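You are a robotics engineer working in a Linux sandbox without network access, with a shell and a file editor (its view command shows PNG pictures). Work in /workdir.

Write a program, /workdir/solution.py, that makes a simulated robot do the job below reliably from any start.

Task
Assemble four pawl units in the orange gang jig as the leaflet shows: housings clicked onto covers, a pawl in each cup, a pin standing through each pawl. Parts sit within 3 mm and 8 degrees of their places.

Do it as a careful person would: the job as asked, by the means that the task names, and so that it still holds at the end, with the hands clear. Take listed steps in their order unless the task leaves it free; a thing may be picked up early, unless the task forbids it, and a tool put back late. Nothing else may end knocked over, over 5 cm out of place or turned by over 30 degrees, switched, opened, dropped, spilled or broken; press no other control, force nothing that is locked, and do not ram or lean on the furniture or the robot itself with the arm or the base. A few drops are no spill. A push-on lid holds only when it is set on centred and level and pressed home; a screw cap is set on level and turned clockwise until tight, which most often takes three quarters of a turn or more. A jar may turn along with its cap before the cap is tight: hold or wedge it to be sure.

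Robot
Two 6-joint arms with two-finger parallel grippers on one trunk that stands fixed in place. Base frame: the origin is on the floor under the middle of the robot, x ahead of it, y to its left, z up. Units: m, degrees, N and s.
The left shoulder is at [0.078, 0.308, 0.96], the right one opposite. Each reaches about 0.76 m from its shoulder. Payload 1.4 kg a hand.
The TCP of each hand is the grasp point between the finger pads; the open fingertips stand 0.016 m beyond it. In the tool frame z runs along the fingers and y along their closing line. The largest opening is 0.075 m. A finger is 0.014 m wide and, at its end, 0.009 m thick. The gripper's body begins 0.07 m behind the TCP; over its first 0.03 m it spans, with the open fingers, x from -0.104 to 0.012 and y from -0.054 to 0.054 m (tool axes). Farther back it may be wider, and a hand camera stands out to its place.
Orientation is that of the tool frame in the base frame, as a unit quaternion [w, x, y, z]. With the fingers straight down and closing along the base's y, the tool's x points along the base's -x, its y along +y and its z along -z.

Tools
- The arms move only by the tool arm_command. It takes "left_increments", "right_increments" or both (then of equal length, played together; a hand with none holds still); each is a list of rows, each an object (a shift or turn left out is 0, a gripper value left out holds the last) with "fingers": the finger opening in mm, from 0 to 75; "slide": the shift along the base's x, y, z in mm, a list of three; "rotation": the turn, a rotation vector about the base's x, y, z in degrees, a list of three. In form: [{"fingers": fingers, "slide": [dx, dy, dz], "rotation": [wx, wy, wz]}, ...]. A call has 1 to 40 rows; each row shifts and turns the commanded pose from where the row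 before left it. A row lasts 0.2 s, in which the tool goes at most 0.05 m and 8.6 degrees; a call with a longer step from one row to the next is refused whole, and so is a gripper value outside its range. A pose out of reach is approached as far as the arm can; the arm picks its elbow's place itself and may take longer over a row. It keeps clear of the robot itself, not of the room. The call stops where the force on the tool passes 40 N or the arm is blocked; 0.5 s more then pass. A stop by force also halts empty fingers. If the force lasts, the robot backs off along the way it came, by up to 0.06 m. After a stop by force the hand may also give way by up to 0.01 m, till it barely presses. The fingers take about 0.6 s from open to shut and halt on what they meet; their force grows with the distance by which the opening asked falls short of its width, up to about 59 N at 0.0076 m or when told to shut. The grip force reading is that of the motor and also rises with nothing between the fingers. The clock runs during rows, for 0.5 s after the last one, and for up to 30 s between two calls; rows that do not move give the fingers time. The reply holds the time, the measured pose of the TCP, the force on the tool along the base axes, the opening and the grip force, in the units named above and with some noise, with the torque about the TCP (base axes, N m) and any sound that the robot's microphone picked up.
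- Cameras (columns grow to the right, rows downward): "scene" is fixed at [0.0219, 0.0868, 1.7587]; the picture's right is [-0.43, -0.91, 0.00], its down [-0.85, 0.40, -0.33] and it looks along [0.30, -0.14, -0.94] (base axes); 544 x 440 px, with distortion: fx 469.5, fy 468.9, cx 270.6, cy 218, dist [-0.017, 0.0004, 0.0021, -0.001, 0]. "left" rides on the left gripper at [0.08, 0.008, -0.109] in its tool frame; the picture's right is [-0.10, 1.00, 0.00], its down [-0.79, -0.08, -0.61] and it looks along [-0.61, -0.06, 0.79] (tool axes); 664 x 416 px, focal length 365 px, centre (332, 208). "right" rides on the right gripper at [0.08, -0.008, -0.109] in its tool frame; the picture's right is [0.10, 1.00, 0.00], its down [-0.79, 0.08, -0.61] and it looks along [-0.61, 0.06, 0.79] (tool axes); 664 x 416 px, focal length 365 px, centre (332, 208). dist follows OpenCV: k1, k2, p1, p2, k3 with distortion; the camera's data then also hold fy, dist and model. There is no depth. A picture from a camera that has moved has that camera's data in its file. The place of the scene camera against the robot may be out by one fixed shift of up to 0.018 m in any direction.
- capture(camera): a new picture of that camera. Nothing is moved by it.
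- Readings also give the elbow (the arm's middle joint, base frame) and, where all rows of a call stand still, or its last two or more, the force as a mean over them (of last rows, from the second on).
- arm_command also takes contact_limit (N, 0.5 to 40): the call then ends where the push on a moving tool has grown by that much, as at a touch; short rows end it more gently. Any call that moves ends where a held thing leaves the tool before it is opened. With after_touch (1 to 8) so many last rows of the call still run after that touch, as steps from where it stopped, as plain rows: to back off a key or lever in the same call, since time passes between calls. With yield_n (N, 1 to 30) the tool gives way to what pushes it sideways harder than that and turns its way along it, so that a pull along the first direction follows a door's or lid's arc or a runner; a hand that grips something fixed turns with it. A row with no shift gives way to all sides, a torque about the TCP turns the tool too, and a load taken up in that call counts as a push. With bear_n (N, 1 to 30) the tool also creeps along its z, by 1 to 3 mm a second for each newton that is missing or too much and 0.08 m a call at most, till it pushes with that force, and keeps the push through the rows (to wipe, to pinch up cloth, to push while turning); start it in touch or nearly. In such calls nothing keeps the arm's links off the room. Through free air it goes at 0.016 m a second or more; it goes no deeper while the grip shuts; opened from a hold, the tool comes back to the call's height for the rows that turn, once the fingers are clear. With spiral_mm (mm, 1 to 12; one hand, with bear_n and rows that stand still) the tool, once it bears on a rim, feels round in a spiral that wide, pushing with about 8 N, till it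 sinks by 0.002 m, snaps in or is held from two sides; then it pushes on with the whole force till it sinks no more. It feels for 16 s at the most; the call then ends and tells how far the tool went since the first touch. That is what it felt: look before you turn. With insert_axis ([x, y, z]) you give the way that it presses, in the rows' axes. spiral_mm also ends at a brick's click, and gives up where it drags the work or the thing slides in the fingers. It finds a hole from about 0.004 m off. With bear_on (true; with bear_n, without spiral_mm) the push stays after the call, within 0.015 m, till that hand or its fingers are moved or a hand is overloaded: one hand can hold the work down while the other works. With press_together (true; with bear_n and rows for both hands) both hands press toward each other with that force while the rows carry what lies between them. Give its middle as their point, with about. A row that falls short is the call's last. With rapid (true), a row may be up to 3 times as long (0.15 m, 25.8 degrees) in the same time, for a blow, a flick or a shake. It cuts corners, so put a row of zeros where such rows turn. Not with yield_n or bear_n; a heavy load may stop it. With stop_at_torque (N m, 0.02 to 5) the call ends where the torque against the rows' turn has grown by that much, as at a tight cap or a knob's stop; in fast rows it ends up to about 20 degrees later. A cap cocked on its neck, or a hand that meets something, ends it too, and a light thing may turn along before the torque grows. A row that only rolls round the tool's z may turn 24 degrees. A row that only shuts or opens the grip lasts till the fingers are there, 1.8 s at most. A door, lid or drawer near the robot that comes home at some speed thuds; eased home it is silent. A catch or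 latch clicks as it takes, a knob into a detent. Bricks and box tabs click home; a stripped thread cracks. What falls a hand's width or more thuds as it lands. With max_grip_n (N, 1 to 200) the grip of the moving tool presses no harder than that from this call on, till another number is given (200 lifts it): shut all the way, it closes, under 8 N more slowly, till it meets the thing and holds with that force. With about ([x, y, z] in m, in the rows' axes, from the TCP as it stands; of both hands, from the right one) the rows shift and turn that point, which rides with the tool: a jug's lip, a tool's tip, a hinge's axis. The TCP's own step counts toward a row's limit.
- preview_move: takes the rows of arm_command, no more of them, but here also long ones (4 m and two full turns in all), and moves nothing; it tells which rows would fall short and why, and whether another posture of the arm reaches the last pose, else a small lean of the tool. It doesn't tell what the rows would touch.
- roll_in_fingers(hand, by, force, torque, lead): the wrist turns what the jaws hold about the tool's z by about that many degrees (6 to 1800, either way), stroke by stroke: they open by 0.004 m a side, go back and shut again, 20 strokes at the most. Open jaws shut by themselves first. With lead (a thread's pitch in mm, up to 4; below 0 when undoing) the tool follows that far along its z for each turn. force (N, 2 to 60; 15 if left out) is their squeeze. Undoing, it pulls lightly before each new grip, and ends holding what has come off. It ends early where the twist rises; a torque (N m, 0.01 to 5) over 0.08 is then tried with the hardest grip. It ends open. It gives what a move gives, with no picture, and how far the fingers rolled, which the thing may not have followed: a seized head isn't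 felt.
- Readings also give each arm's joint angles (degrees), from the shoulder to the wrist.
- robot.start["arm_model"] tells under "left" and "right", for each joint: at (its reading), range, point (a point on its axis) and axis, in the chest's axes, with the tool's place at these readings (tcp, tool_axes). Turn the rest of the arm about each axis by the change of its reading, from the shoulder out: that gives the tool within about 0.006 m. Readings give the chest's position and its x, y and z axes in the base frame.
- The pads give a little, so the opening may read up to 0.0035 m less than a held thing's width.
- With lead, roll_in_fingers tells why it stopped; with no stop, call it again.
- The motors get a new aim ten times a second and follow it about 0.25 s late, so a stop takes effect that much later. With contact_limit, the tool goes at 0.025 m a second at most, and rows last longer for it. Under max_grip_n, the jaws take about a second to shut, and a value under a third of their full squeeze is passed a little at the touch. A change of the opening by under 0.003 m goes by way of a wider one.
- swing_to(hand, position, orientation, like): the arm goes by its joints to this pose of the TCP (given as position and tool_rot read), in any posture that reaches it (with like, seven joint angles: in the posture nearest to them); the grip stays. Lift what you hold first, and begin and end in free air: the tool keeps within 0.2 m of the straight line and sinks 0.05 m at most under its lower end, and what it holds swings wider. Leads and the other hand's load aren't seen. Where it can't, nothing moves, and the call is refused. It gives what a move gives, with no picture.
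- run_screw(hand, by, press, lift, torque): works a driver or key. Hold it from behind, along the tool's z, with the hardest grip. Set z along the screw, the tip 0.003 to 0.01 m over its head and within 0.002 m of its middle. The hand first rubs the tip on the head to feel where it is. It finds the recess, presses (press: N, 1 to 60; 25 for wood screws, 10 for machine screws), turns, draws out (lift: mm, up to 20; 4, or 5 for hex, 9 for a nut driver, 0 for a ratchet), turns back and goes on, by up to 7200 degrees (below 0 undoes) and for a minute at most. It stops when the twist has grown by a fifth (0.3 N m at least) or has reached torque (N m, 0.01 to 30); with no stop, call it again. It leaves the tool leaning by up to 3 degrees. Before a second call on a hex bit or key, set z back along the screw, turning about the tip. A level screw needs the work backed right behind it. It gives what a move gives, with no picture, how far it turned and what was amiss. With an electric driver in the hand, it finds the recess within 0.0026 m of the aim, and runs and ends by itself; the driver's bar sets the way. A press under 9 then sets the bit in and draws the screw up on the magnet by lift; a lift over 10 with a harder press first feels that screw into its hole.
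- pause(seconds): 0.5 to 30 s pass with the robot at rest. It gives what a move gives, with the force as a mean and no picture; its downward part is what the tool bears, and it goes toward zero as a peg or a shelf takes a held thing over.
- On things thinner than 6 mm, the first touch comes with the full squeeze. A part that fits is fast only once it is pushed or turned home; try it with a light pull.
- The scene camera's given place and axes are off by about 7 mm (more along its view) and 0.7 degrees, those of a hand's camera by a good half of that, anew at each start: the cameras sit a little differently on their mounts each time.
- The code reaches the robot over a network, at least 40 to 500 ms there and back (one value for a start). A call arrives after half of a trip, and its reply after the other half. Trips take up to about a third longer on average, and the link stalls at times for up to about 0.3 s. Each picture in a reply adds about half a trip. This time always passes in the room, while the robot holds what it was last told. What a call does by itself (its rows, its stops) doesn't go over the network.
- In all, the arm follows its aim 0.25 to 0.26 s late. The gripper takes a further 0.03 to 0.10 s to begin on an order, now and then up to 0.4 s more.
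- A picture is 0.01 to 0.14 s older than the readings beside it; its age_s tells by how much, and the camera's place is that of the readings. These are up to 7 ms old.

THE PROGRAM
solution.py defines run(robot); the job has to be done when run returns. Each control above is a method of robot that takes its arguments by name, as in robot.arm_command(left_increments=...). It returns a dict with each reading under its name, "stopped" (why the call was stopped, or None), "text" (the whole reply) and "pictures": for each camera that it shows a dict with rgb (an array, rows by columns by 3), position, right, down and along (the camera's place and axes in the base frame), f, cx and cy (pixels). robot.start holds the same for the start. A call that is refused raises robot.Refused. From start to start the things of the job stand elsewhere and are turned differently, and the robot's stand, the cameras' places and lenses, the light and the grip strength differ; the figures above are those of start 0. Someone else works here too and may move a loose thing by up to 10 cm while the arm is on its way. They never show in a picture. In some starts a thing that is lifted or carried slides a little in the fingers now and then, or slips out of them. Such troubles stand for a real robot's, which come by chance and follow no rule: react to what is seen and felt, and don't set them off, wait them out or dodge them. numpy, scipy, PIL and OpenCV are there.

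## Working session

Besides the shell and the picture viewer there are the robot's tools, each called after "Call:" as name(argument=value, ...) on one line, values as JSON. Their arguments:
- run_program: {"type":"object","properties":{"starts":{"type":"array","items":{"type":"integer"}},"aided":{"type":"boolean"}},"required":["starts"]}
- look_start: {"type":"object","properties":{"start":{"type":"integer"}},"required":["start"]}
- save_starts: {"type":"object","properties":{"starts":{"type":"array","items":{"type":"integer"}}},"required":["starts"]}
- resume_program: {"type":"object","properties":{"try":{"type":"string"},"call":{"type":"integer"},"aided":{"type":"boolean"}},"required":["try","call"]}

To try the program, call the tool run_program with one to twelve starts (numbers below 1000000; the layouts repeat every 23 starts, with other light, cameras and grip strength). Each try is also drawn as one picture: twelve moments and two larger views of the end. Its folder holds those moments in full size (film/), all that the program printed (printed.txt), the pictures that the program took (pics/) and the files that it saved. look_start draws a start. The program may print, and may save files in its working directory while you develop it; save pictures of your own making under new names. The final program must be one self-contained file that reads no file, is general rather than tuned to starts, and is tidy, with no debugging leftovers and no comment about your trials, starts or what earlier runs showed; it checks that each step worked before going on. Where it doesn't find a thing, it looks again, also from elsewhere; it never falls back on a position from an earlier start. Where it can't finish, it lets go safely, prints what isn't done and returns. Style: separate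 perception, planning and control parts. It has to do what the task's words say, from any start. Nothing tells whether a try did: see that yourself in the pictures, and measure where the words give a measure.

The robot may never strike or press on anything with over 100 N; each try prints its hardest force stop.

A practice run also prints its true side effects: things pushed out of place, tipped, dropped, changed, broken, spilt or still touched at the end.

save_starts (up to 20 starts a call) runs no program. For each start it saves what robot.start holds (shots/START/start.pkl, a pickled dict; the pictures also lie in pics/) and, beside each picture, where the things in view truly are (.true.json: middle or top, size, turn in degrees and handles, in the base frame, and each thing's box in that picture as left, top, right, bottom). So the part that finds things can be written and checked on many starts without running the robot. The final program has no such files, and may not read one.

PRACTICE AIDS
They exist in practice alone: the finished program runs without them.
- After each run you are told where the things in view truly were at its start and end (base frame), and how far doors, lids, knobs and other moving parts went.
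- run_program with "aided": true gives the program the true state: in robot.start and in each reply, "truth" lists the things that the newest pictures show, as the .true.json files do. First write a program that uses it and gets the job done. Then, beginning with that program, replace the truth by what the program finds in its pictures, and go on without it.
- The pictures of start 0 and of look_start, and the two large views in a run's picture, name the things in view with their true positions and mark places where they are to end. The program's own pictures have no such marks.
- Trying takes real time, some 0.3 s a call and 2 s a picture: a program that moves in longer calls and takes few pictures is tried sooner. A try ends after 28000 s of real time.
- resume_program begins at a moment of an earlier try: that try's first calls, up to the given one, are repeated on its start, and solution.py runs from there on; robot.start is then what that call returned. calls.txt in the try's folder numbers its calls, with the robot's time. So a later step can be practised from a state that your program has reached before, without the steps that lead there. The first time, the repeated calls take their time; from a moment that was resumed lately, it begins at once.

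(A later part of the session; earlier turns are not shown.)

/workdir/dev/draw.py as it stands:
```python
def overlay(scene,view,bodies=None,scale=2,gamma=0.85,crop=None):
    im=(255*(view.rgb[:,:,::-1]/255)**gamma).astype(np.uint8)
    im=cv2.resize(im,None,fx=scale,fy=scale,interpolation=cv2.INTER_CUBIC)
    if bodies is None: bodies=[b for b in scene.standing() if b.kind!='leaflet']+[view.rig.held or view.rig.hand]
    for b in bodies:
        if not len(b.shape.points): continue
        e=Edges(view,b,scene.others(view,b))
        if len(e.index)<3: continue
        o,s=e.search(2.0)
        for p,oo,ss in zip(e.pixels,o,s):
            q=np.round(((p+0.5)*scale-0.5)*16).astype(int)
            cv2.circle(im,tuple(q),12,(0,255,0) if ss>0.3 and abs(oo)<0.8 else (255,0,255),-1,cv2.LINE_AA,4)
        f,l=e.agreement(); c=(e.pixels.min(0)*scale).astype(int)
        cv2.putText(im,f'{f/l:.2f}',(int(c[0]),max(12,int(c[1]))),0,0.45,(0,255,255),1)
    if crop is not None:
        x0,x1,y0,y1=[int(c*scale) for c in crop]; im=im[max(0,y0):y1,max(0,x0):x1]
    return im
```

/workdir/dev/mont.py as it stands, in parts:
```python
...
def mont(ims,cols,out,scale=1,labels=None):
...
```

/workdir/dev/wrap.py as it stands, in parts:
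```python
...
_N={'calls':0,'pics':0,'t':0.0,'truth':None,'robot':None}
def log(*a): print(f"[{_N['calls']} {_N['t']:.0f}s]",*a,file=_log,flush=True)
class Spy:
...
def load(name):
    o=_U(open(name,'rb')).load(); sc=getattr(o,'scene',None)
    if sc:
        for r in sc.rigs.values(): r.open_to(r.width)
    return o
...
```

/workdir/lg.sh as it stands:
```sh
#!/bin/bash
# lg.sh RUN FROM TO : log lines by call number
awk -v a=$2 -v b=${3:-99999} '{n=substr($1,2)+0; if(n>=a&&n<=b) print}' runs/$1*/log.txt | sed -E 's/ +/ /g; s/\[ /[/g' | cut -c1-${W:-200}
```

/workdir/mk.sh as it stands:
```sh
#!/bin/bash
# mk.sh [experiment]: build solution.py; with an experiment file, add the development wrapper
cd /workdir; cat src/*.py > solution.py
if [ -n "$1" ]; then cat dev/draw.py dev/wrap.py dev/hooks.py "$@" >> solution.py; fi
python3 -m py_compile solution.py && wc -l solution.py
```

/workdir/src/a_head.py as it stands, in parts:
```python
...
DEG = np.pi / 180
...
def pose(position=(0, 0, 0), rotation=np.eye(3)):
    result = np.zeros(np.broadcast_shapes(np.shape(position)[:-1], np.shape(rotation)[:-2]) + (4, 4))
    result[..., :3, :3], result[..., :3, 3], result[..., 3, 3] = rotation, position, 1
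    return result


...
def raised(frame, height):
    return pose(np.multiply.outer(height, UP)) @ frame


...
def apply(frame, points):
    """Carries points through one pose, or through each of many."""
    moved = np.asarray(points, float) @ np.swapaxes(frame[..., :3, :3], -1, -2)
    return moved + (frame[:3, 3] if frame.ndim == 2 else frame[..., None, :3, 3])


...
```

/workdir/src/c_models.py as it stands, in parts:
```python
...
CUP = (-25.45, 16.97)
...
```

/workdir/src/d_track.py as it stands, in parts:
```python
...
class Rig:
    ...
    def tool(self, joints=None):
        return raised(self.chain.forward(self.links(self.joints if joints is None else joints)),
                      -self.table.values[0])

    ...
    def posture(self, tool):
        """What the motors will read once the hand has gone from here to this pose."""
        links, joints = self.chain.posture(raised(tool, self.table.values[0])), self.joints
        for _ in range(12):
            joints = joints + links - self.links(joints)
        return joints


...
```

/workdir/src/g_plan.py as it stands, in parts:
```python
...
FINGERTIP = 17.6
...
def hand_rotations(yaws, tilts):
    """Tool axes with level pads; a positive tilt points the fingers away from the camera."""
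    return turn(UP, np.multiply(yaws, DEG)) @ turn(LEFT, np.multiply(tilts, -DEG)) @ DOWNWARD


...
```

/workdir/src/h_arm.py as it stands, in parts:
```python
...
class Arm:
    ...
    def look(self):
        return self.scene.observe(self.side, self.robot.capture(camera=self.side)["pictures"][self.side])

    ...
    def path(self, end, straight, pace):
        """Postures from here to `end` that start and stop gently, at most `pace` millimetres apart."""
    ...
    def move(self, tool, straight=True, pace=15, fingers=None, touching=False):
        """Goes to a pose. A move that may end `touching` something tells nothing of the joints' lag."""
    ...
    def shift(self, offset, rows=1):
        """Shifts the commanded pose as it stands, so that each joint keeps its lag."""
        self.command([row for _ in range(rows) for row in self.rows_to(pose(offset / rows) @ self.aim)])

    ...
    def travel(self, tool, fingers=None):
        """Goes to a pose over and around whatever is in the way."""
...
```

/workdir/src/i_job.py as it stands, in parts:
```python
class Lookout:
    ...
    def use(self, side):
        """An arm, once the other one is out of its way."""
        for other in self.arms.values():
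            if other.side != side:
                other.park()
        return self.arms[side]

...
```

View /workdir/runs/017_start12/film.png

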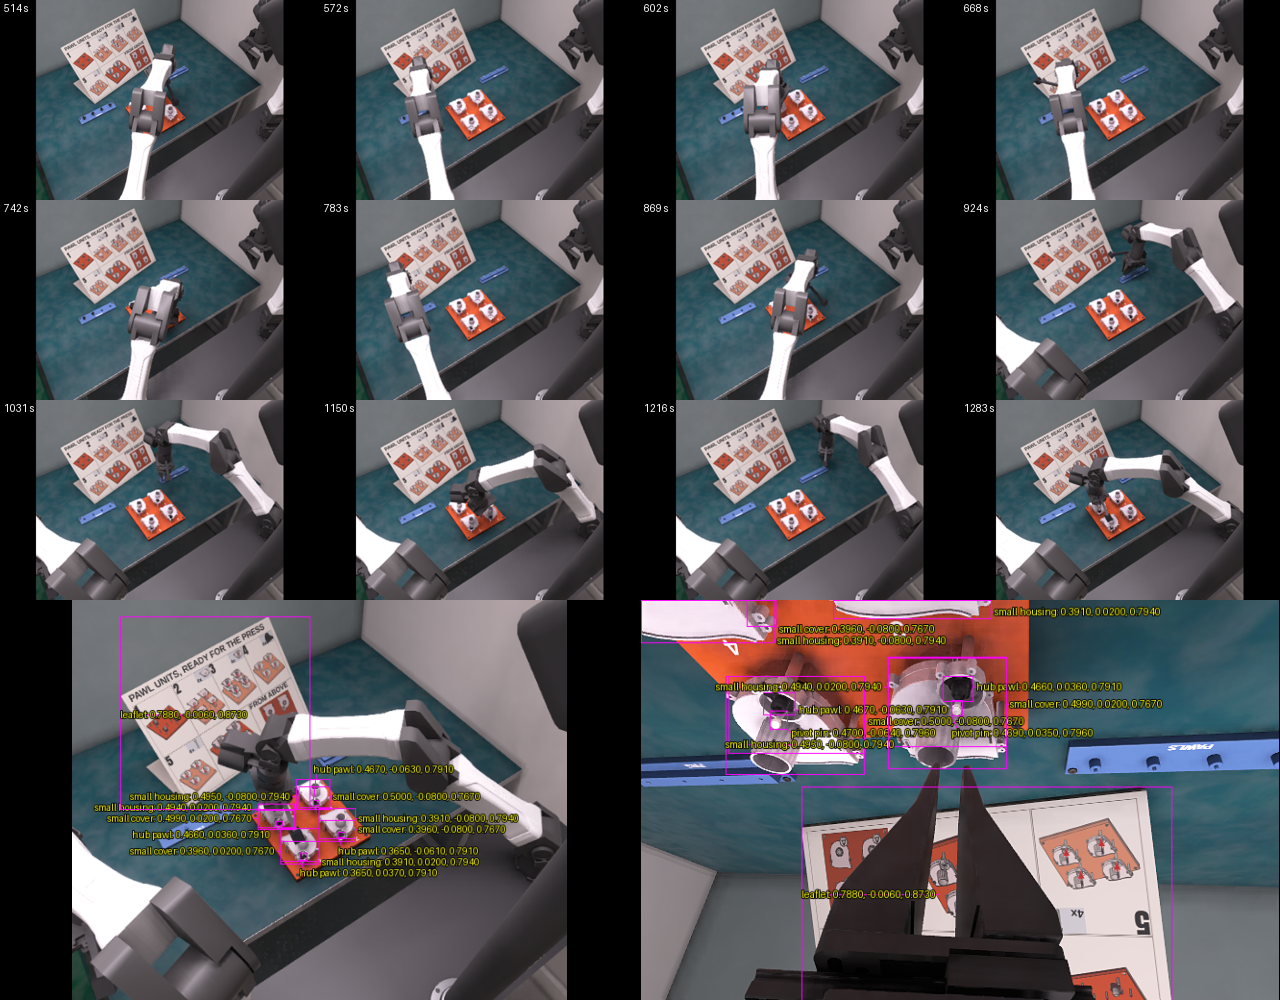

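```bash
cd /workdir && ./lg.sh 017 340 700 | grep "] look" | cut -c1-170; ls runs/017_start12/ov | tr '\n' ' '; cat dev/mont.py; cat runs/017_start12/calls.txt | sed -n 1,5p
```

```text
[341 582s] look left 1.7s shift [0.67 0.11] paw0.90/77 hou0.21/102 jig0.83/177 str0.88/665 paw0.94/140 paw0.95/136
[345 590s] look left 0.5s shift [1.17 0.38] paw0.82/74 hou0.85/1060 hou0.81/645 hou0.40/856 hou0.73/132 jig0.52/904 str0.80/103 rac0.78/57
[347 594s] look left 0.9s shift [0.63 0.1 ] paw0.90/75 hou0.88/933 hou0.83/645 hou0.39/637 jig0.56/1108 str0.95/83 rac0.95/18
[380 624s] look left 0.5s shift [0.75 0.22] paw0.91/75 hou0.88/917 hou0.81/648 hou0.61/637 jig0.48/1132 str0.98/81
[394 637s] look left 0.4s shift [0.79 0.17] paw0.89/75 hou0.88/919 hou0.83/648 hou0.63/653 jig0.48/1126 str0.98/77
[399 642s] look left 0.5s shift [0.38 0.16] paw0.86/77 hou0.86/957 hou0.82/648 hou0.67/641 jig0.49/1126 str0.99/78
[413 654s] look left 1.7s shift [0.75 0.19] paw0.63/77 hou0.88/907 hou0.82/651 hou0.58/528 jig0.46/1094 str0.98/80
[416 660s] look left 0.7s shift [0.74 0.22] han0.82/751 hou0.86/1139 hou0.85/648 hou0.61/871 hou0.84/93 jig0.57/890 str0.96/75 rac0.78/108 paw0.85/89
[418 668s] look left 0.3s shift [0.8 0.05] han0.68/753 str0.89/647 paw0.83/120 paw0.92/60 paw0.86/122
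[420 671s] look left 0.3s shift [0.55 0.09] han0.60/753 str0.93/662 paw0.85/143 paw0.85/78 paw0.83/111
[422 673s] look left 0.3s shift [0.31 0.13] han0.54/753 str0.94/675 paw0.84/148 paw0.84/77 paw0.82/103
[430 680s] look left 0.3s shift [0.82 0.07] han0.53/753 str0.94/684 paw0.85/148 paw0.83/79 paw0.79/102
[443 692s] look left 0.3s shift [1.44 0.31] han0.49/753 str0.94/689 paw0.86/148 paw0.86/75 paw0.76/97
[446 697s] look left 0.2s shift [0.27 0.06] paw0.90/74 str0.86/656 paw0.86/122 paw0.92/70
[450 704s] look left 0.5s shift [0.37 0.28] paw0.85/76 hou0.85/1059 hou0.87/519 hou0.57/594 hou0.83/507 jig0.67/789 paw0.92/69
[452 707s] look left 0.4s shift [0.33 0.15] paw0.88/76 hou0.79/1085 hou0.94/249 hou0.50/491 hou0.79/419 jig0.67/784 paw0.89/86
[479 732s] look left 0.6s shift [0.33 0.17] paw0.89/76 hou0.81/1112 hou0.91/249 hou0.48/480 hou0.78/368 jig0.67/792 paw0.93/82
[495 747s] look left 0.4s shift [0.38 0.26] paw0.84/76 hou0.70/1078 hou0.91/204 hou0.46/489 hou0.84/344 jig0.67/810 paw0.94/83
[498 751s] look left 0.4s shift [0.21 0.18] han0.49/748 hou0.60/1152 hou0.88/435 hou0.63/584 hou0.83/480 jig0.70/833 paw0.92/86 paw0.92/86
[502 763s] look left 0.3s shift [1.44 0.12] han0.76/757 str0.92/976 paw0.91/118 paw0.96/128
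[504 766s] look left 0.3s shift [0.97 0.12] han0.75/757 str0.91/999 paw0.95/108 paw0.95/145
[506 768s] look left 0.3s shift [1.52 0.08] han0.73/757 str0.90/1011 paw0.93/96 paw0.95/149
[517 778s] look left 0.3s shift [0.94 0.08] han0.72/757 str0.89/1024 paw0.72/86 paw0.94/149
[520 783s] look left 0.2s shift [1.2 0.14] paw0.90/76 str0.91/1024 paw0.94/129
[524 790s] look left 1.2s shift [1. 0.13] paw0.47/57 hou0.77/531 hou0.78/1123 hou0.64/102 hou0.81/696 jig0.68/1028 str0.82/36 paw0.61/62
[526 794s] look left 2.1s shift [0.81 0.14] paw0.59/53 hou0.77/363 hou0.66/913 hou0.53/54 hou0.81/732 jig0.74/1172 paw0.62/51
[533 802s] look left 1.7s shift [0.59 0.12] paw0.81/76 hou0.81/360 hou0.42/836 hou0.54/54 hou0.82/738 jig0.70/1224 paw0.61/50
[544 814s] look left 0.5s shift [0.23 0.11] paw0.70/74 hou0.78/369 hou0.42/970 hou0.60/72 hou0.82/744 jig0.71/1143 paw0.54/51
[555 824s] look left 0.8s shift [0.27 0.07] paw0.84/76 hou0.80/363 hou0.31/865 hou0.61/63 hou0.84/741 jig0.74/1175 paw0.69/50
[558 829s] look left 1.1s shift [0.75 0.08] han0.83/748 hou0.79/420 hou0.43/1135 hou0.78/102 hou0.85/738 jig0.70/1039 str0.97/27 paw0.39/111 paw0.54/58
[560 838s] look left 0.5s shift [1.59 0.15] han0.78/757 hou0.70/234 hou0.83/129 hou0.73/324 hou0.79/45 jig0.62/558 str0.89/524 paw0.96/123
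[562 842s] look left 0.3s shift [0.83 0.14] han0.76/757 hou0.83/117 hou0.67/156 jig0.61/576 str0.82/431 paw0.87/121
[564 844s] look left 0.3s shift [0.36 0.11] han0.75/757 hou0.83/69 hou0.99/33 jig0.59/567 str0.81/395 paw0.91/114
[575 854s] look left 0.4s shift [0.58 0.06] han0.75/757 hou0.80/69 hou0.99/36 jig0.61/558 str0.87/411 paw0.62/123
[578 859s] look left 0.4s shift [1.24 0.21] paw0.90/82 hou0.75/261 hou0.75/123 hou0.68/324 hou0.66/63 jig0.63/618 str0.92/469
[582 869s] look left 1.1s shift [0.67 0.26] paw0.95/83 hou0.36/278 hou0.47/133 hou0.80/786 hou0.79/909 jig0.62/575 str0.92/333 rac0.94/411 paw0.68/56
[584 873s] look left 1.5s shift [0.66 0.1 ] paw0.87/81 hou0.28/265 hou0.39/606 hou0.80/778 hou0.69/698 jig0.55/751 str0.92/276 rac0.91/384 paw0.71/53
[592 881s] look left 1.1s shift [0.74 0.09] paw0.79/81 hou0.35/298 hou0.50/739 hou0.79/772 hou0.53/533 jig0.46/794 str0.92/273 rac0.81/360 paw0.70/53
[602 891s] look left 1.0s shift [0.54 0.11] paw0.88/83 hou0.32/273 hou0.51/634 hou0.80/775 hou0.53/717 jig0.47/777 str0.91/264 rac0.83/375 paw0.69/53
[605 896s] look left 0.8s shift [2.23 0.3 ] han0.85/748 hou0.38/230 hou0.38/39 hou0.82/786 hou0.75/954 jig0.64/545 str0.88/345 rac0.89/405 paw0.49/109 paw0.78/53
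[608 908s] look right 0.4s shift [0.6 0.08] han0.87/678 rac0.83/1564 pin0.84/79 pin0.84/76 pin0.81/74 pin0.82/76
[610 912s] look right 0.6s shift [0.48 0.15] han0.90/678 hou0.68/93 hou0.83/156 jig0.71/420 str0.91/63 rac0.87/1022 pin0.64/83 pin0.65/82 pin0.62/75 pin0.94/9
[612 924s] look right 0.4s shift [0.86 0.18] han0.56/728 hou0.88/168 jig0.82/349 rac0.88/612 pin0.62/55
[614 926s] look right 0.2s shift [0.46 0.08] han0.47/728 hou0.88/118 jig0.78/375 rac0.86/583 pin0.51/65
[616 929s] look right 0.3s shift [0.19 0.04] han0.49/728 hou0.89/126 jig0.82/374 rac0.86/550 pin0.58/64
[624 936s] look right 0.2s shift [0.41 0.13] han0.40/728 hou0.85/75 jig0.79/367 rac0.87/560 pin0.51/67
[627 941s] look right 0.3s shift [0.31 0.08] pin0.65/26 hou0.89/162 jig0.84/356 rac0.90/522
[632 959s] look right 0.3s shift [0.72 0.18] pin0.65/26 hou0.63/870 hou0.44/990 hou0.51/54 jig0.82/964 paw0.91/96
[634 962s] look right 0.5s shift [1.01 0.22] pin0.62/34 hou0.61/1025 hou0.42/1035 jig0.78/961 paw0.82/110
[644 971s] look right 0.5s shift [0.79 0.19] pin0.69/55 hou0.60/1057 hou0.42/962 jig0.82/950 paw0.83/112 paw0.92/26
[653 979s] look right 0.3s shift [0.56 0.11] pin0.67/53 hou0.61/1090 hou0.44/915 jig0.78/973 paw0.80/110 paw0.93/73
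[665 990s] look right 0.3s shift [0.21 0.11] pin0.70/55 hou0.55/1081 hou0.42/923 jig0.82/972 paw0.83/116 paw0.97/62
[688 1011s] look right 0.8s shift [0.57 0.2 ] pin0.80/55 hou0.57/1139 hou0.48/939 jig0.81/998 paw0.79/121 paw0.14/57
[691 1016s] look right 0.9s shift [0.65 0.17] han0.75/723 hou0.74/940 hou0.46/957 jig0.82/943 paw0.87/104 paw0.13/56 pin0.55/50
[696 1038s] look right 0.3s shift [1.08 0.02] han0.53/725 rac0.83/928 pin0.57/53
[698 1041s] look right 0.3s shift [1.63 0.1 ] han0.49/725 rac0.82/951 pin0.55/64
[700 1043s] look right 0.3s shift [0.54 0.09] han0.45/725 rac0.84/983 pin0.57/67
0316.jpg 0318.jpg 0320.jpg 0322.jpg 0324.jpg 0326.jpg 0328.jpg 0330.jpg 0332.jpg 0338.jpg 0341.jpg 0345.jpg 0347.jpg 0380.jpg 0394.jpg 0399.jpg 0413.jpg 0416.jpg 0418.jpg 0420.jpg 0422.jpg 0430.jpg 0443.jpg 0446.jpg 0450.jpg 0452.jpg 0479.jpg 0495.jpg 0498.jpg 0502.jpg 0504.jpg 0506.jpg 0517.jpg 0520.jpg 0524.jpg 0526.jpg 0533.jpg 0544.jpg 0555.jpg 0558.jpg 0560.jpg 0562.jpg 0564.jpg 0575.jpg 0578.jpg 0582.jpg 0584.jpg 0592.jpg 0602.jpg 0605.jpg 0608.jpg 0610.jpg 0612.jpg 0614.jpg 0616.jpg 0624.jpg 0627.jpg 0632.jpg 0634.jpg 0644.jpg 0653.jpg 0665.jpg 0688.jpg 0691.jpg 0696.jpg 0698.jpg 0700.jpg 0703.jpg 0706.jpg 0711.jpg 0713.jpg 0730.jpg 0748.jpg 0751.jpg 0754.jpg 0756.jpg 0758.jpg 0761.jpg 0764.jpg 0769.jpg 0771.jpg 0795.jpg 0811.jpg 0814.jpg 0817.jpg 0819.jpg 0821.jpg 0824.jpg 0827.jpg 0830.jpg 0832.jpg 0849.jpg 0856.jpg 0870.jpg 0873.jpg import sys,cv2,numpy as np
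def mont(ims,cols,out,scale=1,labels=None):
    h=max(i.shape[0] for i in ims); w=max(i.shape[1] for i in ims)
    L=[]
    for k,i in enumerate(ims):
        if i.ndim==2: i=cv2.cvtColor(i,cv2.COLOR_GRAY2BGR)
        c=np.zeros((h,w,3),np.uint8); c[:i.shape[0],:i.shape[1]]=i
        if scale!=1: c=cv2.resize(c,None,fx=scale,fy=scale,interpolation=cv2.INTER_CUBIC if scale>1 else cv2.INTER_AREA)
        if labels: cv2.putText(c,str(labels[k]),(4,16),0,0.5,(0,255,255),1)
        L.append(c)
    while len(L)%cols: L.append(np.zeros_like(L[0]))
    cv2.imwrite(out,np.vstack([np.hstack(L[i:i+cols]) for i in range(0,len(L),cols)]))
if __name__=='__main__':
    cols=int(sys.argv[1]); sc=float(sys.argv[2]); fs=sys.argv[3:]
    mont([cv2.imread(f) for f in fs],cols,'tmp/m.png',sc,[f.split('/')[-1] for f in fs])
1 0.7 s capture
2 8.7 s capture
3 15.5 s arm_command
4 17.1 s arm_command
5 17.3 s capture
```

```bash
cd /workdir && cat > tmp/raw.py <<'E'
import sys,glob,cv2,numpy as np; sys.path.insert(0,'/workdir/dev'); from mont import mont
# raw.py RUN cols scale gamma x0 x1 y0 y1 n...
r=sorted(glob.glob(f'/workdir/runs/{sys.argv[1]}*'))[0]; g=float(sys.argv[4]); x0,x1,y0,y1=map(int,sys.argv[5:9]); ns=sys.argv[9:]
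ims=[]
for n in ns:
    im=cv2.imread(glob.glob(f'{r}/pics/{int(n):03d}_*.png')[0])[y0:y1,x0:x1]
    im=(255*(im/255)**g).astype(np.uint8); s=float(sys.argv[3]); ims.append(cv2.resize(im,None,fx=s,fy=s,interpolation=cv2.INTER_CUBIC))
mont(ims,int(sys.argv[2]),'/workdir/tmp/m.png',1,ns)
E
python3 tmp/raw.py 017 4 2.2 0.6 260 410 70 220 389 391 425 440 445 459 462 685 687 697 707 719
```

```text
(no output)
```

View /workdir/tmp/m.png

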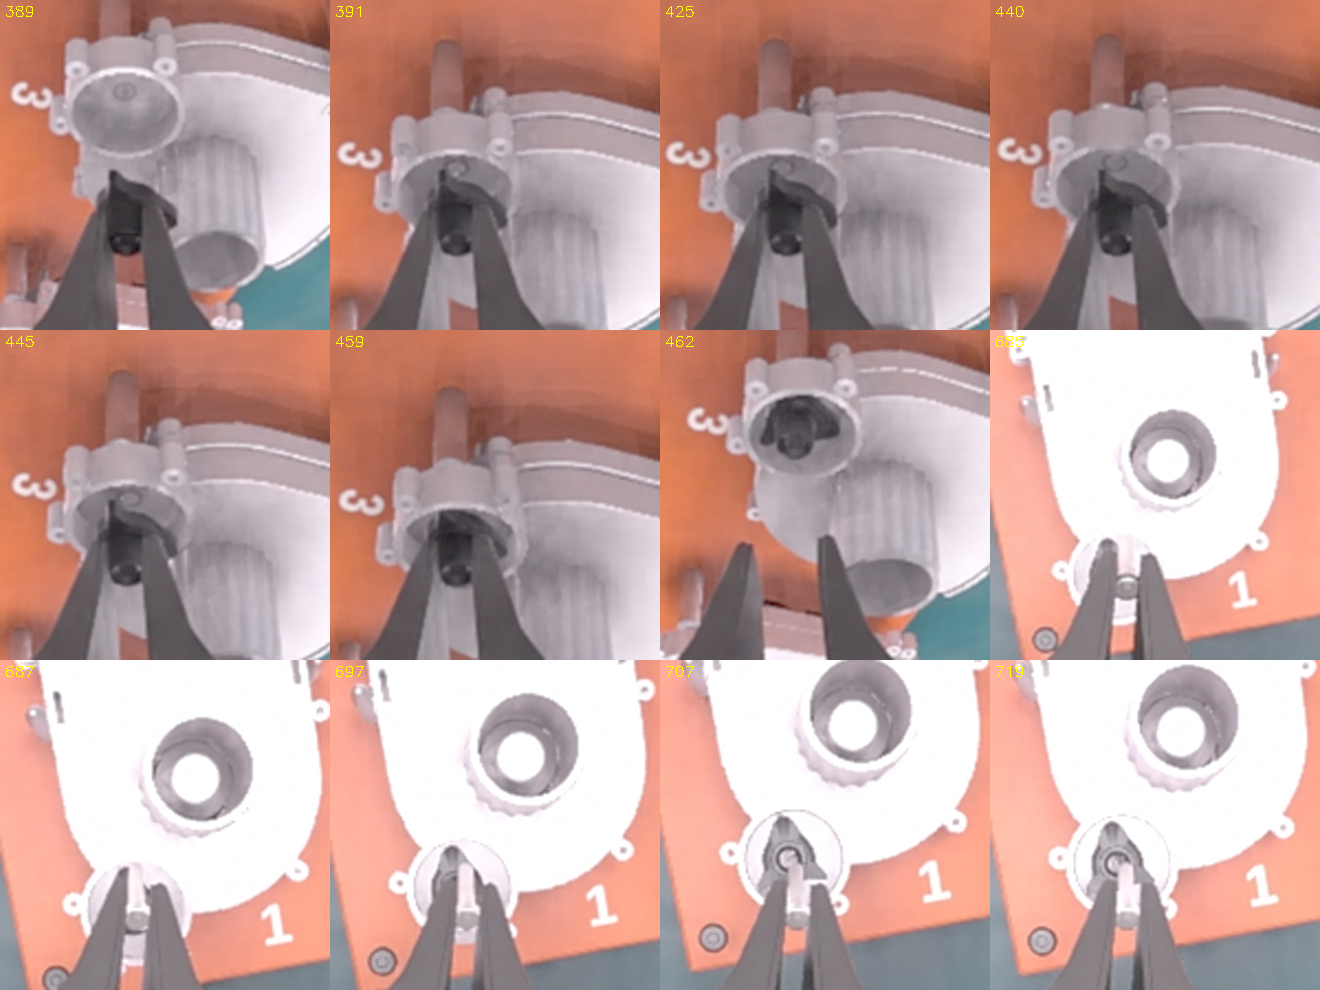

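```bash
cd /workdir && python3 tmp/raw.py 017 3 5 0.8 275 360 75 160 389 462 440 && cp tmp/m.png tmp/a.png; python3 tmp/raw.py 017 3 5 0.8 285 370 130 215 707 719 742 && python3 -c "
import cv2,numpy as np
cv2.imwrite('tmp/m.png',np.vstack([cv2.imread('tmp/a.png'),cv2.imread('tmp/m.png')]))"; ls runs/004_start0/pics runs/005_start0/pics | tr '\n' ' ' | cut -c1-1500
```

```text
runs/004_start0/pics: 000_left.json 000_left.png 000_right.json 000_right.png 000_scene.json 000_scene.png 002_left.json 002_left.png 004_left.json 004_left.png 007_left.json 007_left.png 009_left.json 009_left.png 011_left.json 011_left.png 014_left.json 014_left.png 016_left.json 016_left.png 018_left.json 018_left.png 021_left.json 021_left.png 023_left.json 023_left.png 027_right.json 027_right.png 029_right.json 029_right.png 031_right.json 031_right.png 034_right.json 034_right.png  runs/005_start0/pics: 000_left.json 000_left.png 000_right.json 000_right.png 000_scene.json 000_scene.png 005_left.json 005_left.png 008_left.json 008_left.png 012_left.json 012_left.png 015_left.json 015_left.png 019_left.json 019_left.png 022_left.json 022_left.png 026_left.json 026_left.png 030_left.json 030_left.png 033_left.json 033_left.png 037_left.json 037_left.png 040_left.json 040_left.png 044_left.json 044_left.png 048_left.json 048_left.png 051_left.json 051_left.png 055_left.json 055_left.png 058_left.json 058_left.png 062_left.json 062_left.png 066_left.json 066_left.png 069_left.json 069_left.png 073_left.json 073_left.png 076_left.json 076_left.png 080_left.json 080_left.png 084_left.json 084_left.png 087_left.json 087_left.png 091_left.json 091_left.png 094_left.json 094_left.png 098_left.json 098_left.png 102_left.json 102_left.png 105_left.json 105_left.png 109_left.json 109_left.png 112_left.json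 112_left.png 116_left.json 116_left.png 120_left.json 120_left.png 123_left
```

View /workdir/tmp/m.png

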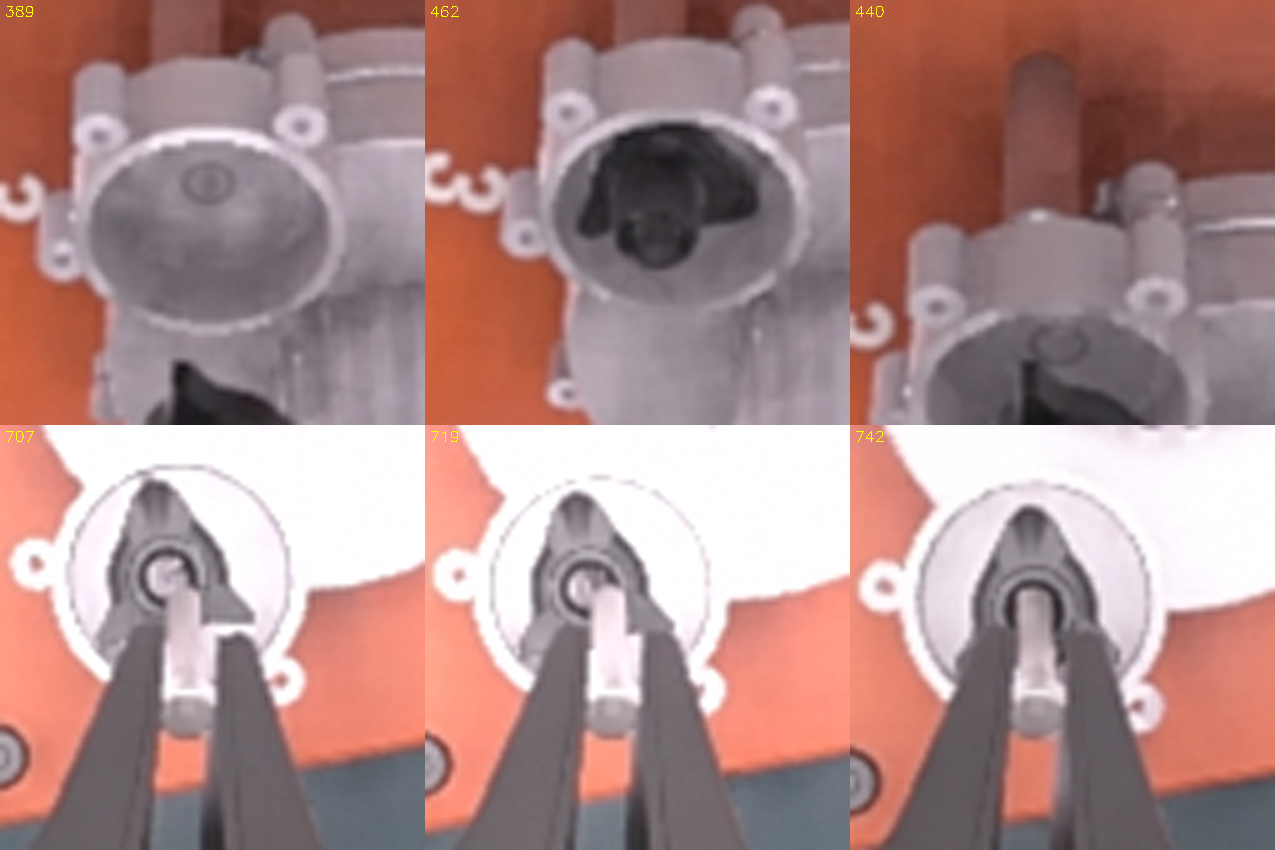

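```bash
cd /workdir && python3 dev/mont.py 4 0.5 runs/004_start0/pics/0[0-3][1-9]_*.png; tail -32 runs/017_start12/log.txt | cut -c1-150; cat runs/017_start12/printed.txt | tail -20
```

```text
[828 1234s] move r [ 330. -180.  240.] by 333.2 err [ 1.17 -0.77  0.06] rot [-0.38 -0.31 -0.08] F [1.3, 0.0, 0.9] w 4.0
[829 1238s] move r [458.5  40.2 114.5] by 284.3 err [ 0.53 -0.07  1.08] rot [ 0.09  0.23 -0.26] F [-2.1, -2.6, 0.4] w 4.0
[830 1238s] look right 1.0s shift [0.9  0.21] pin0.69/82 hou0.87/153 hou0.44/159 hou0.77/807 hou0.85/699 jig0.65/585 str0.88/489 rac0.94/411 paw0.30/8
[831 1241s] move r [458.5  40.4  91.4] by 23.5 err [ 1.42  0.3  -0.55] rot [ 0.17 -0.09  0.34] F [1.7, 1.0, -0.2] w 4.0
[832 1241s] look right 1.1s shift [0.91 0.09] pin0.68/84 hou0.69/458 hou0.34/171 hou0.75/708 hou0.84/711 jig0.58/750 str0.90/480 rac0.92/300 paw0.31/9
[848 1258s] creep True n 16 from [ 0.85  0.04 -0.19] to [-0.61  0.16 -0.54]
[849 1258s] look right 1.0s shift [0.89 0.04] pin0.69/84 hou0.68/507 hou0.39/180 hou0.39/683 hou0.85/708 jig0.58/777 str0.91/477 rac0.92/294 paw0.36/8
[855 1265s] creep True n 6 from [-1.16  0.24 -1.09] to [0.28 0.16 0.18]
[856 1265s] look right 0.7s shift [0.61 0.08] pin0.71/86 hou0.72/477 hou0.38/177 hou0.37/710 hou0.83/711 jig0.58/762 str0.90/474 rac0.90/288 paw0.30/9
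[869 1278s] creep False n 13 from [-0.06 -0.49 14.14] to [0.66 0.06 6.09]
[870 1278s] look right 0.8s shift [0.3  0.06] pin0.67/67 hou0.73/561 hou0.42/180 hou0.32/684 hou0.83/720 jig0.56/803 str0.90/468 rac0.93/261 paw0.30/9
[870 1278s] DOWN [ 5.25 -4.84  6.48] yaw 1.2 tilt 19.0
[872 1283s] move r [459.2  39.9 114.4] by 32.0 err [-1.09 -0.88  0.18] rot [-0.09 -0.    0.02] F [1.6, 0.2, -1.3] w 9.8
[873 1283s] look right 1.2s shift [0.38 0.18] han0.83/721 hou0.84/157 hou0.45/159 hou0.50/838 hou0.84/705 jig0.65/591 str0.90/489 rac0.93/405 paw0.25/
[873 1283s] SEATED pin 1 [ 6.97 -1.56  6.48] yaw 31.2 tilt 19.0
[873 1283s]    TRUE pivot pin [469.  35.  56.] -75.0 33 [44. 69.]
[873 1283s]   housing [387.4  22.1  54.3] z0 37.17 yaw -0.3 tilt 0.3 
[873 1283s]   housing [387.5 -78.   54.2] z0 37.03 yaw 0.1 tilt 0.2 
[873 1283s]   housing [491.6  21.7  54.1] z0 36.89 yaw -0.5 tilt 0.2 
[873 1283s]   housing [491.4 -78.4  53.9] z0 36.69 yaw -0.3 tilt 0.2 
[873 1283s]   jig [436.8 -28.   25.5] z0 0.19 yaw -0.0 tilt 0.2 
[873 1283s]   strip [591.9 192.    9.7] z0 -0.31 yaw -0.0 tilt 0.0 
[873 1283s]   rack [ 591.3 -248.2    7.7] z0 -0.69 yaw -0.1 tilt 0.1 
[873 1283s]   leaflet [789.4  -4.9 133.5] z0 0.0 yaw 12.0 tilt 0.0 
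[873 1283s]   pawl [361.4 -61.3  53. ] z0 48.4 yaw 4.8 tilt 7.3 
[873 1283s]   pawl [467.4 -63.5  53.5] z0 48.71 yaw -0.1 tilt 1.8 
[873 1283s]   pawl [464.4  39.1  50.3] z0 45.52 yaw 4.3 tilt 0.5 
[873 1283s]   pawl [361.6  40.7  50.7] z0 45.92 yaw -1.6 tilt 0.6 
[873 1283s]   pin [467.   38.   61.3] z0 49.48 yaw 32.3 tilt 18.8 
[873 1283s]   pin [359.4 -63.   61.6] z0 49.11 yaw -120.2 tilt 2.9 
[873 1283s]   pin [461.5 -58.   56.6] z0 44.78 yaw -121.6 tilt 18.8 
[873 1283s]   pin [356.   39.8  62.9] z0 51.25 yaw -90.7 tilt 21.5 
```

View /workdir/tmp/m.png

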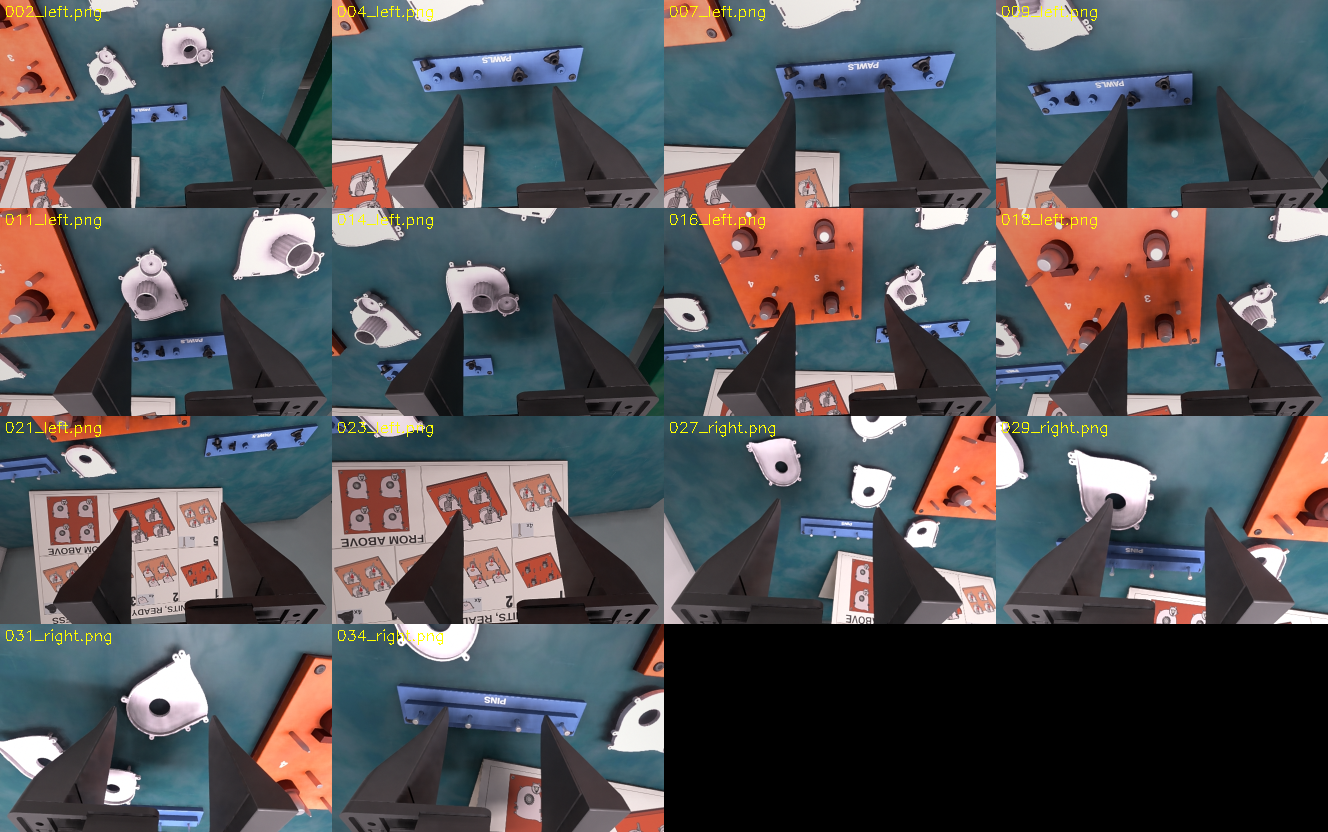

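```bash
cd /workdir && python3 -c "
import cv2,numpy as np
a=cv2.imread('runs/004_start0/pics/023_left.png')[90:416,0:480][::-1,::-1]
cv2.imwrite('tmp/m.png',cv2.resize(a,None,fx=2.8,fy=2.8,interpolation=cv2.INTER_CUBIC))"; ls runs/017_start12/film; cat shots/12/pics/*right*.true.json | cut -c1-1500
```

```text
00_514s.png
01_572s.png
02_602s.png
03_668s.png
04_742s.png
05_783s.png
06_869s.png
07_924s.png
08_1031s.png
09_1150s.png
10_1216s.png
11_1283s.png
{"time_s": 0.0, "things": [{"name": "small cover", "centre": [0.363, -0.201, 0.75], "size": [0.073, 0.068, 0.019], "yaw": -173.0, "tilt": 0, "foot_top_z": [0.74, 0.759], "box": [534, 133, 600, 184]}, {"name": "hub pawl", "centre": [0.595, 0.254, 0.761], "size": [0.016, 0.015, 0.01], "yaw": -90.0, "tilt": 0, "foot_top_z": [0.756, 0.766]}, {"name": "small cover", "centre": [0.663, -0.314, 0.75], "size": [0.073, 0.068, 0.019], "yaw": 24.0, "tilt": 0, "foot_top_z": [0.74, 0.759]}, {"name": "hub pawl", "centre": [0.596, 0.21, 0.761], "size": [0.016, 0.015, 0.01], "yaw": -50.0, "tilt": 0, "foot_top_z": [0.756, 0.766]}, {"name": "small cover", "centre": [0.462, -0.239, 0.75], "size": [0.073, 0.068, 0.019], "yaw": -11.0, "tilt": 0, "foot_top_z": [0.74, 0.759], "box": [476, 197, 536, 242]}, {"name": "hub pawl", "centre": [0.597, 0.168, 0.761], "size": [0.016, 0.015, 0.01], "yaw": -10.0, "tilt": 0, "foot_top_z": [0.756, 0.766]}, {"name": "small cover", "centre": [0.455, -0.392, 0.75], "size": [0.073, 0.068, 0.019], "yaw": -174.0, "tilt": 0, "foot_top_z": [0.74, 0.759], "box": [372, 192, 410, 234]}, {"name": "hub pawl", "centre": [0.597, 0.125, 0.761], "size": [0.016, 0.015, 0.01], "yaw": 30.0, "tilt": 0, "foot_top_z": [0.756, 0.766]}, {"name": "small housing", "centre": [0.332, 0.184, 0.757], "size": [0.084, 0.068, 0.034], "yaw":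 -105.0, "tilt": 0, "foot_top_z": [0.74, 0.774]}, {"name": "small housing", "centre": [0.457, 0.145, 0.757], "size": [0.084, 0.068, 0.034], "yaw": 163.0, "tilt
```

View /workdir/tmp/m.png

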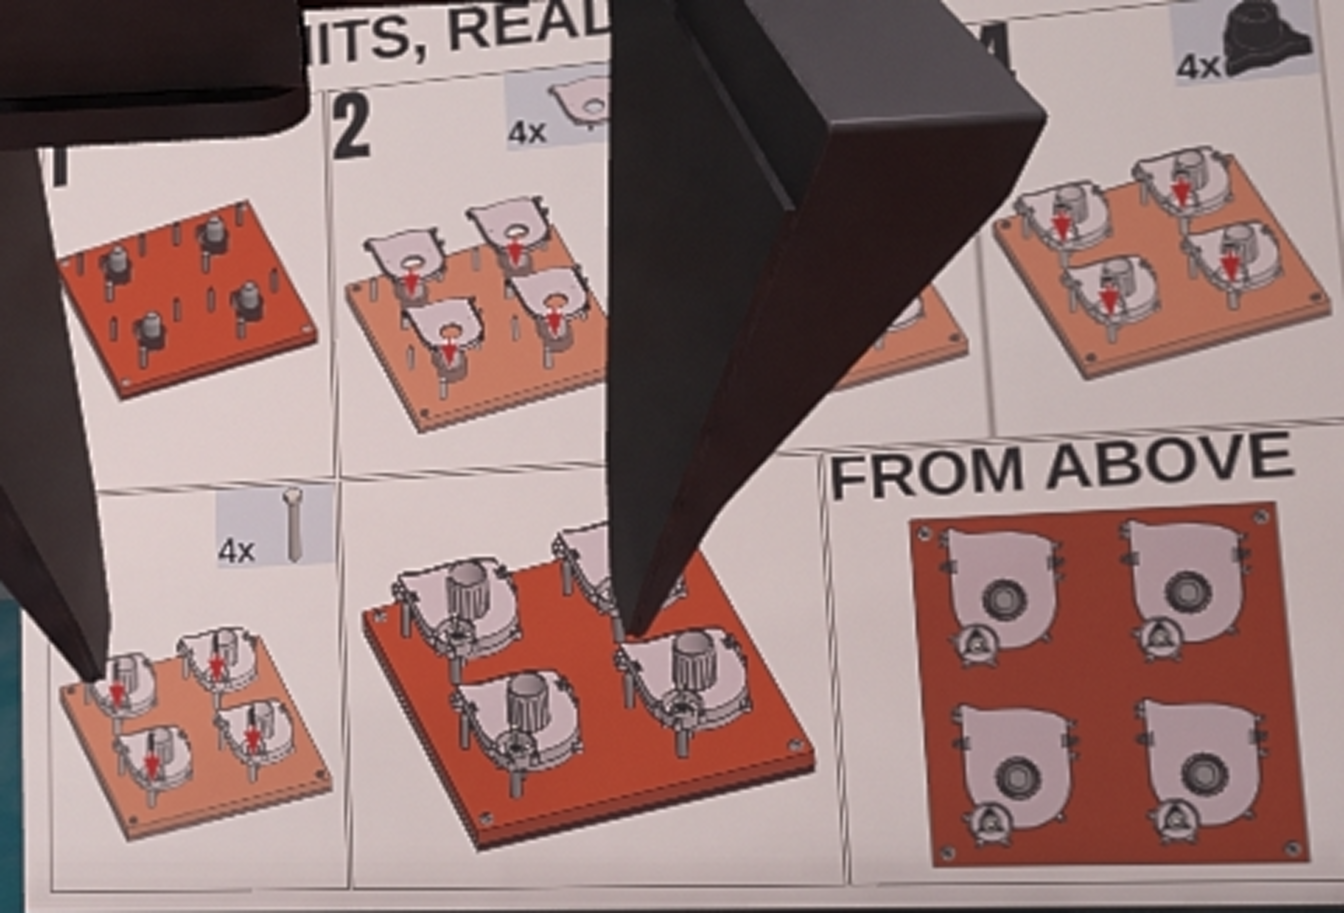

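```bash
cd /workdir && ls runs/015_start12/*.pkl && cat > dev/x6.py <<'E'
def probe(arm,target,entry,n=22):
    rig=arm.rig; tip=np.array([0,0,FINGERTIP])
    arm.travel(raised(target(),entry+22)); arm.look()
    arm.move(raised(target(),entry+2),pace=7); arm.look()
    lag0=(arm.aim-rig.tool())[:3,3]
    for k in range(n):
        miss=apply(target(),tip)-apply(rig.tool(),tip)
        ex=(arm.aim-rig.tool())[:3,3]-lag0
        F=_N['last'][arm.side+'_wrist_force']
        log('STEP',-miss,'ex',ex,'F',F,'jl',(rig.chain.posture(arm.aim)-rig.joints)/DEG)
        if ex[2]<-8: break
        arm.shift(np.r_[np.clip(0.5*miss[:2],-.7,.7)*(ex[2]>-2.5),-1.3])
    arm.look(); log('END',apply(rig.tool(),tip)-apply(target(),tip))
    arm.move(raised(target(),entry+20),pace=7)
def run(robot):
    Spy(robot); J=load('/workdir/runs/015_start12/ck314.pkl'); _N['calls']=314
    arm=J.lookout.use('left'); h=J.units[3]['housing']
    try:
        for w in (7,12,16,22):
            log('WIDTH',w)
            tgt=lambda:h.pose@pose((*CUP,15.3),hand_rotations(-35,0))@pose((0,0,-FINGERTIP))
            arm.travel(raised(tgt(),35),w)
            probe(arm,tgt,5)
    except Exception: traceback.print_exc()
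E
./mk.sh dev/x6.py
```

```text
runs/015_start12/ck132.pkl
runs/015_start12/ck174.pkl
runs/015_start12/ck215.pkl
runs/015_start12/ck247.pkl
runs/015_start12/ck314.pkl
runs/015_start12/ck49.pkl
runs/015_start12/ck73.pkl
runs/015_start12/ck98.pkl
runs/015_start12/state.pkl
2114 solution.py
```

Call:
resume_program(try="015_start12", call=314, aided=true)

```text
start 12: the program ran to its end; ended at 590 s after 64 calls; force stops 0; side effects: none; picture: runs/018_start12/film.png
truly, at the start (base frame, m): small cover middle [0.363, -0.201, 0.75], turned -173.0 degrees; hub pawl middle [0.595, 0.254, 0.761], turned -90.0 degrees; small cover middle [0.663, -0.314, 0.75], turned 24.0 degrees; hub pawl middle [0.596, 0.21, 0.761], turned -50.0 degrees; small cover middle [0.462, -0.239, 0.75], turned -11.0 degrees; hub pawl middle [0.597, 0.168, 0.761], turned -10.0 degrees; small cover middle [0.455, -0.392, 0.75], turned -174.0 degrees; hub pawl middle [0.597, 0.125, 0.761], turned 30.0 degrees; small housing middle [0.332, 0.184, 0.757], turned -105.0 degrees; small housing middle [0.457, 0.145, 0.757], turned 163.0 degrees; small housing middle [0.562, 0.389, 0.757], turned -74.0 degrees; small housing middle [0.391, 0.355, 0.757], turned -82.0 degrees
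truly, at the end (base frame, m): small cover middle [0.5, -0.081, 0.767], turned -1.0 degrees; hub pawl middle [0.595, 0.254, 0.761], turned -90.0 degrees; small cover middle [0.5, 0.02, 0.767], turned 1.0 degrees; hub pawl middle [0.596, 0.21, 0.761], turned -50.0 degrees; small cover middle [0.396, -0.08, 0.767], turned 0.0 degrees; hub pawl middle [0.597, 0.168, 0.761], turned -10.0 degrees; small cover middle [0.396, 0.02, 0.767], turned 1.0 degrees; hub pawl middle [0.597, 0.125, 0.761], turned 30.0 degrees; small housing middle [0.391, -0.08, 0.794], turned 0.0 degrees; small housing middle [0.391, 0.02, 0.794], turned 0.0 degrees; small housing middle [0.495, -0.08, 0.794], turned 0.0 degrees; small housing middle [0.495, 0.02, 0.795], turned 0.0 degrees; leaflet middle [0.788, -0.006, 0.873], turned -78.0 degrees
```

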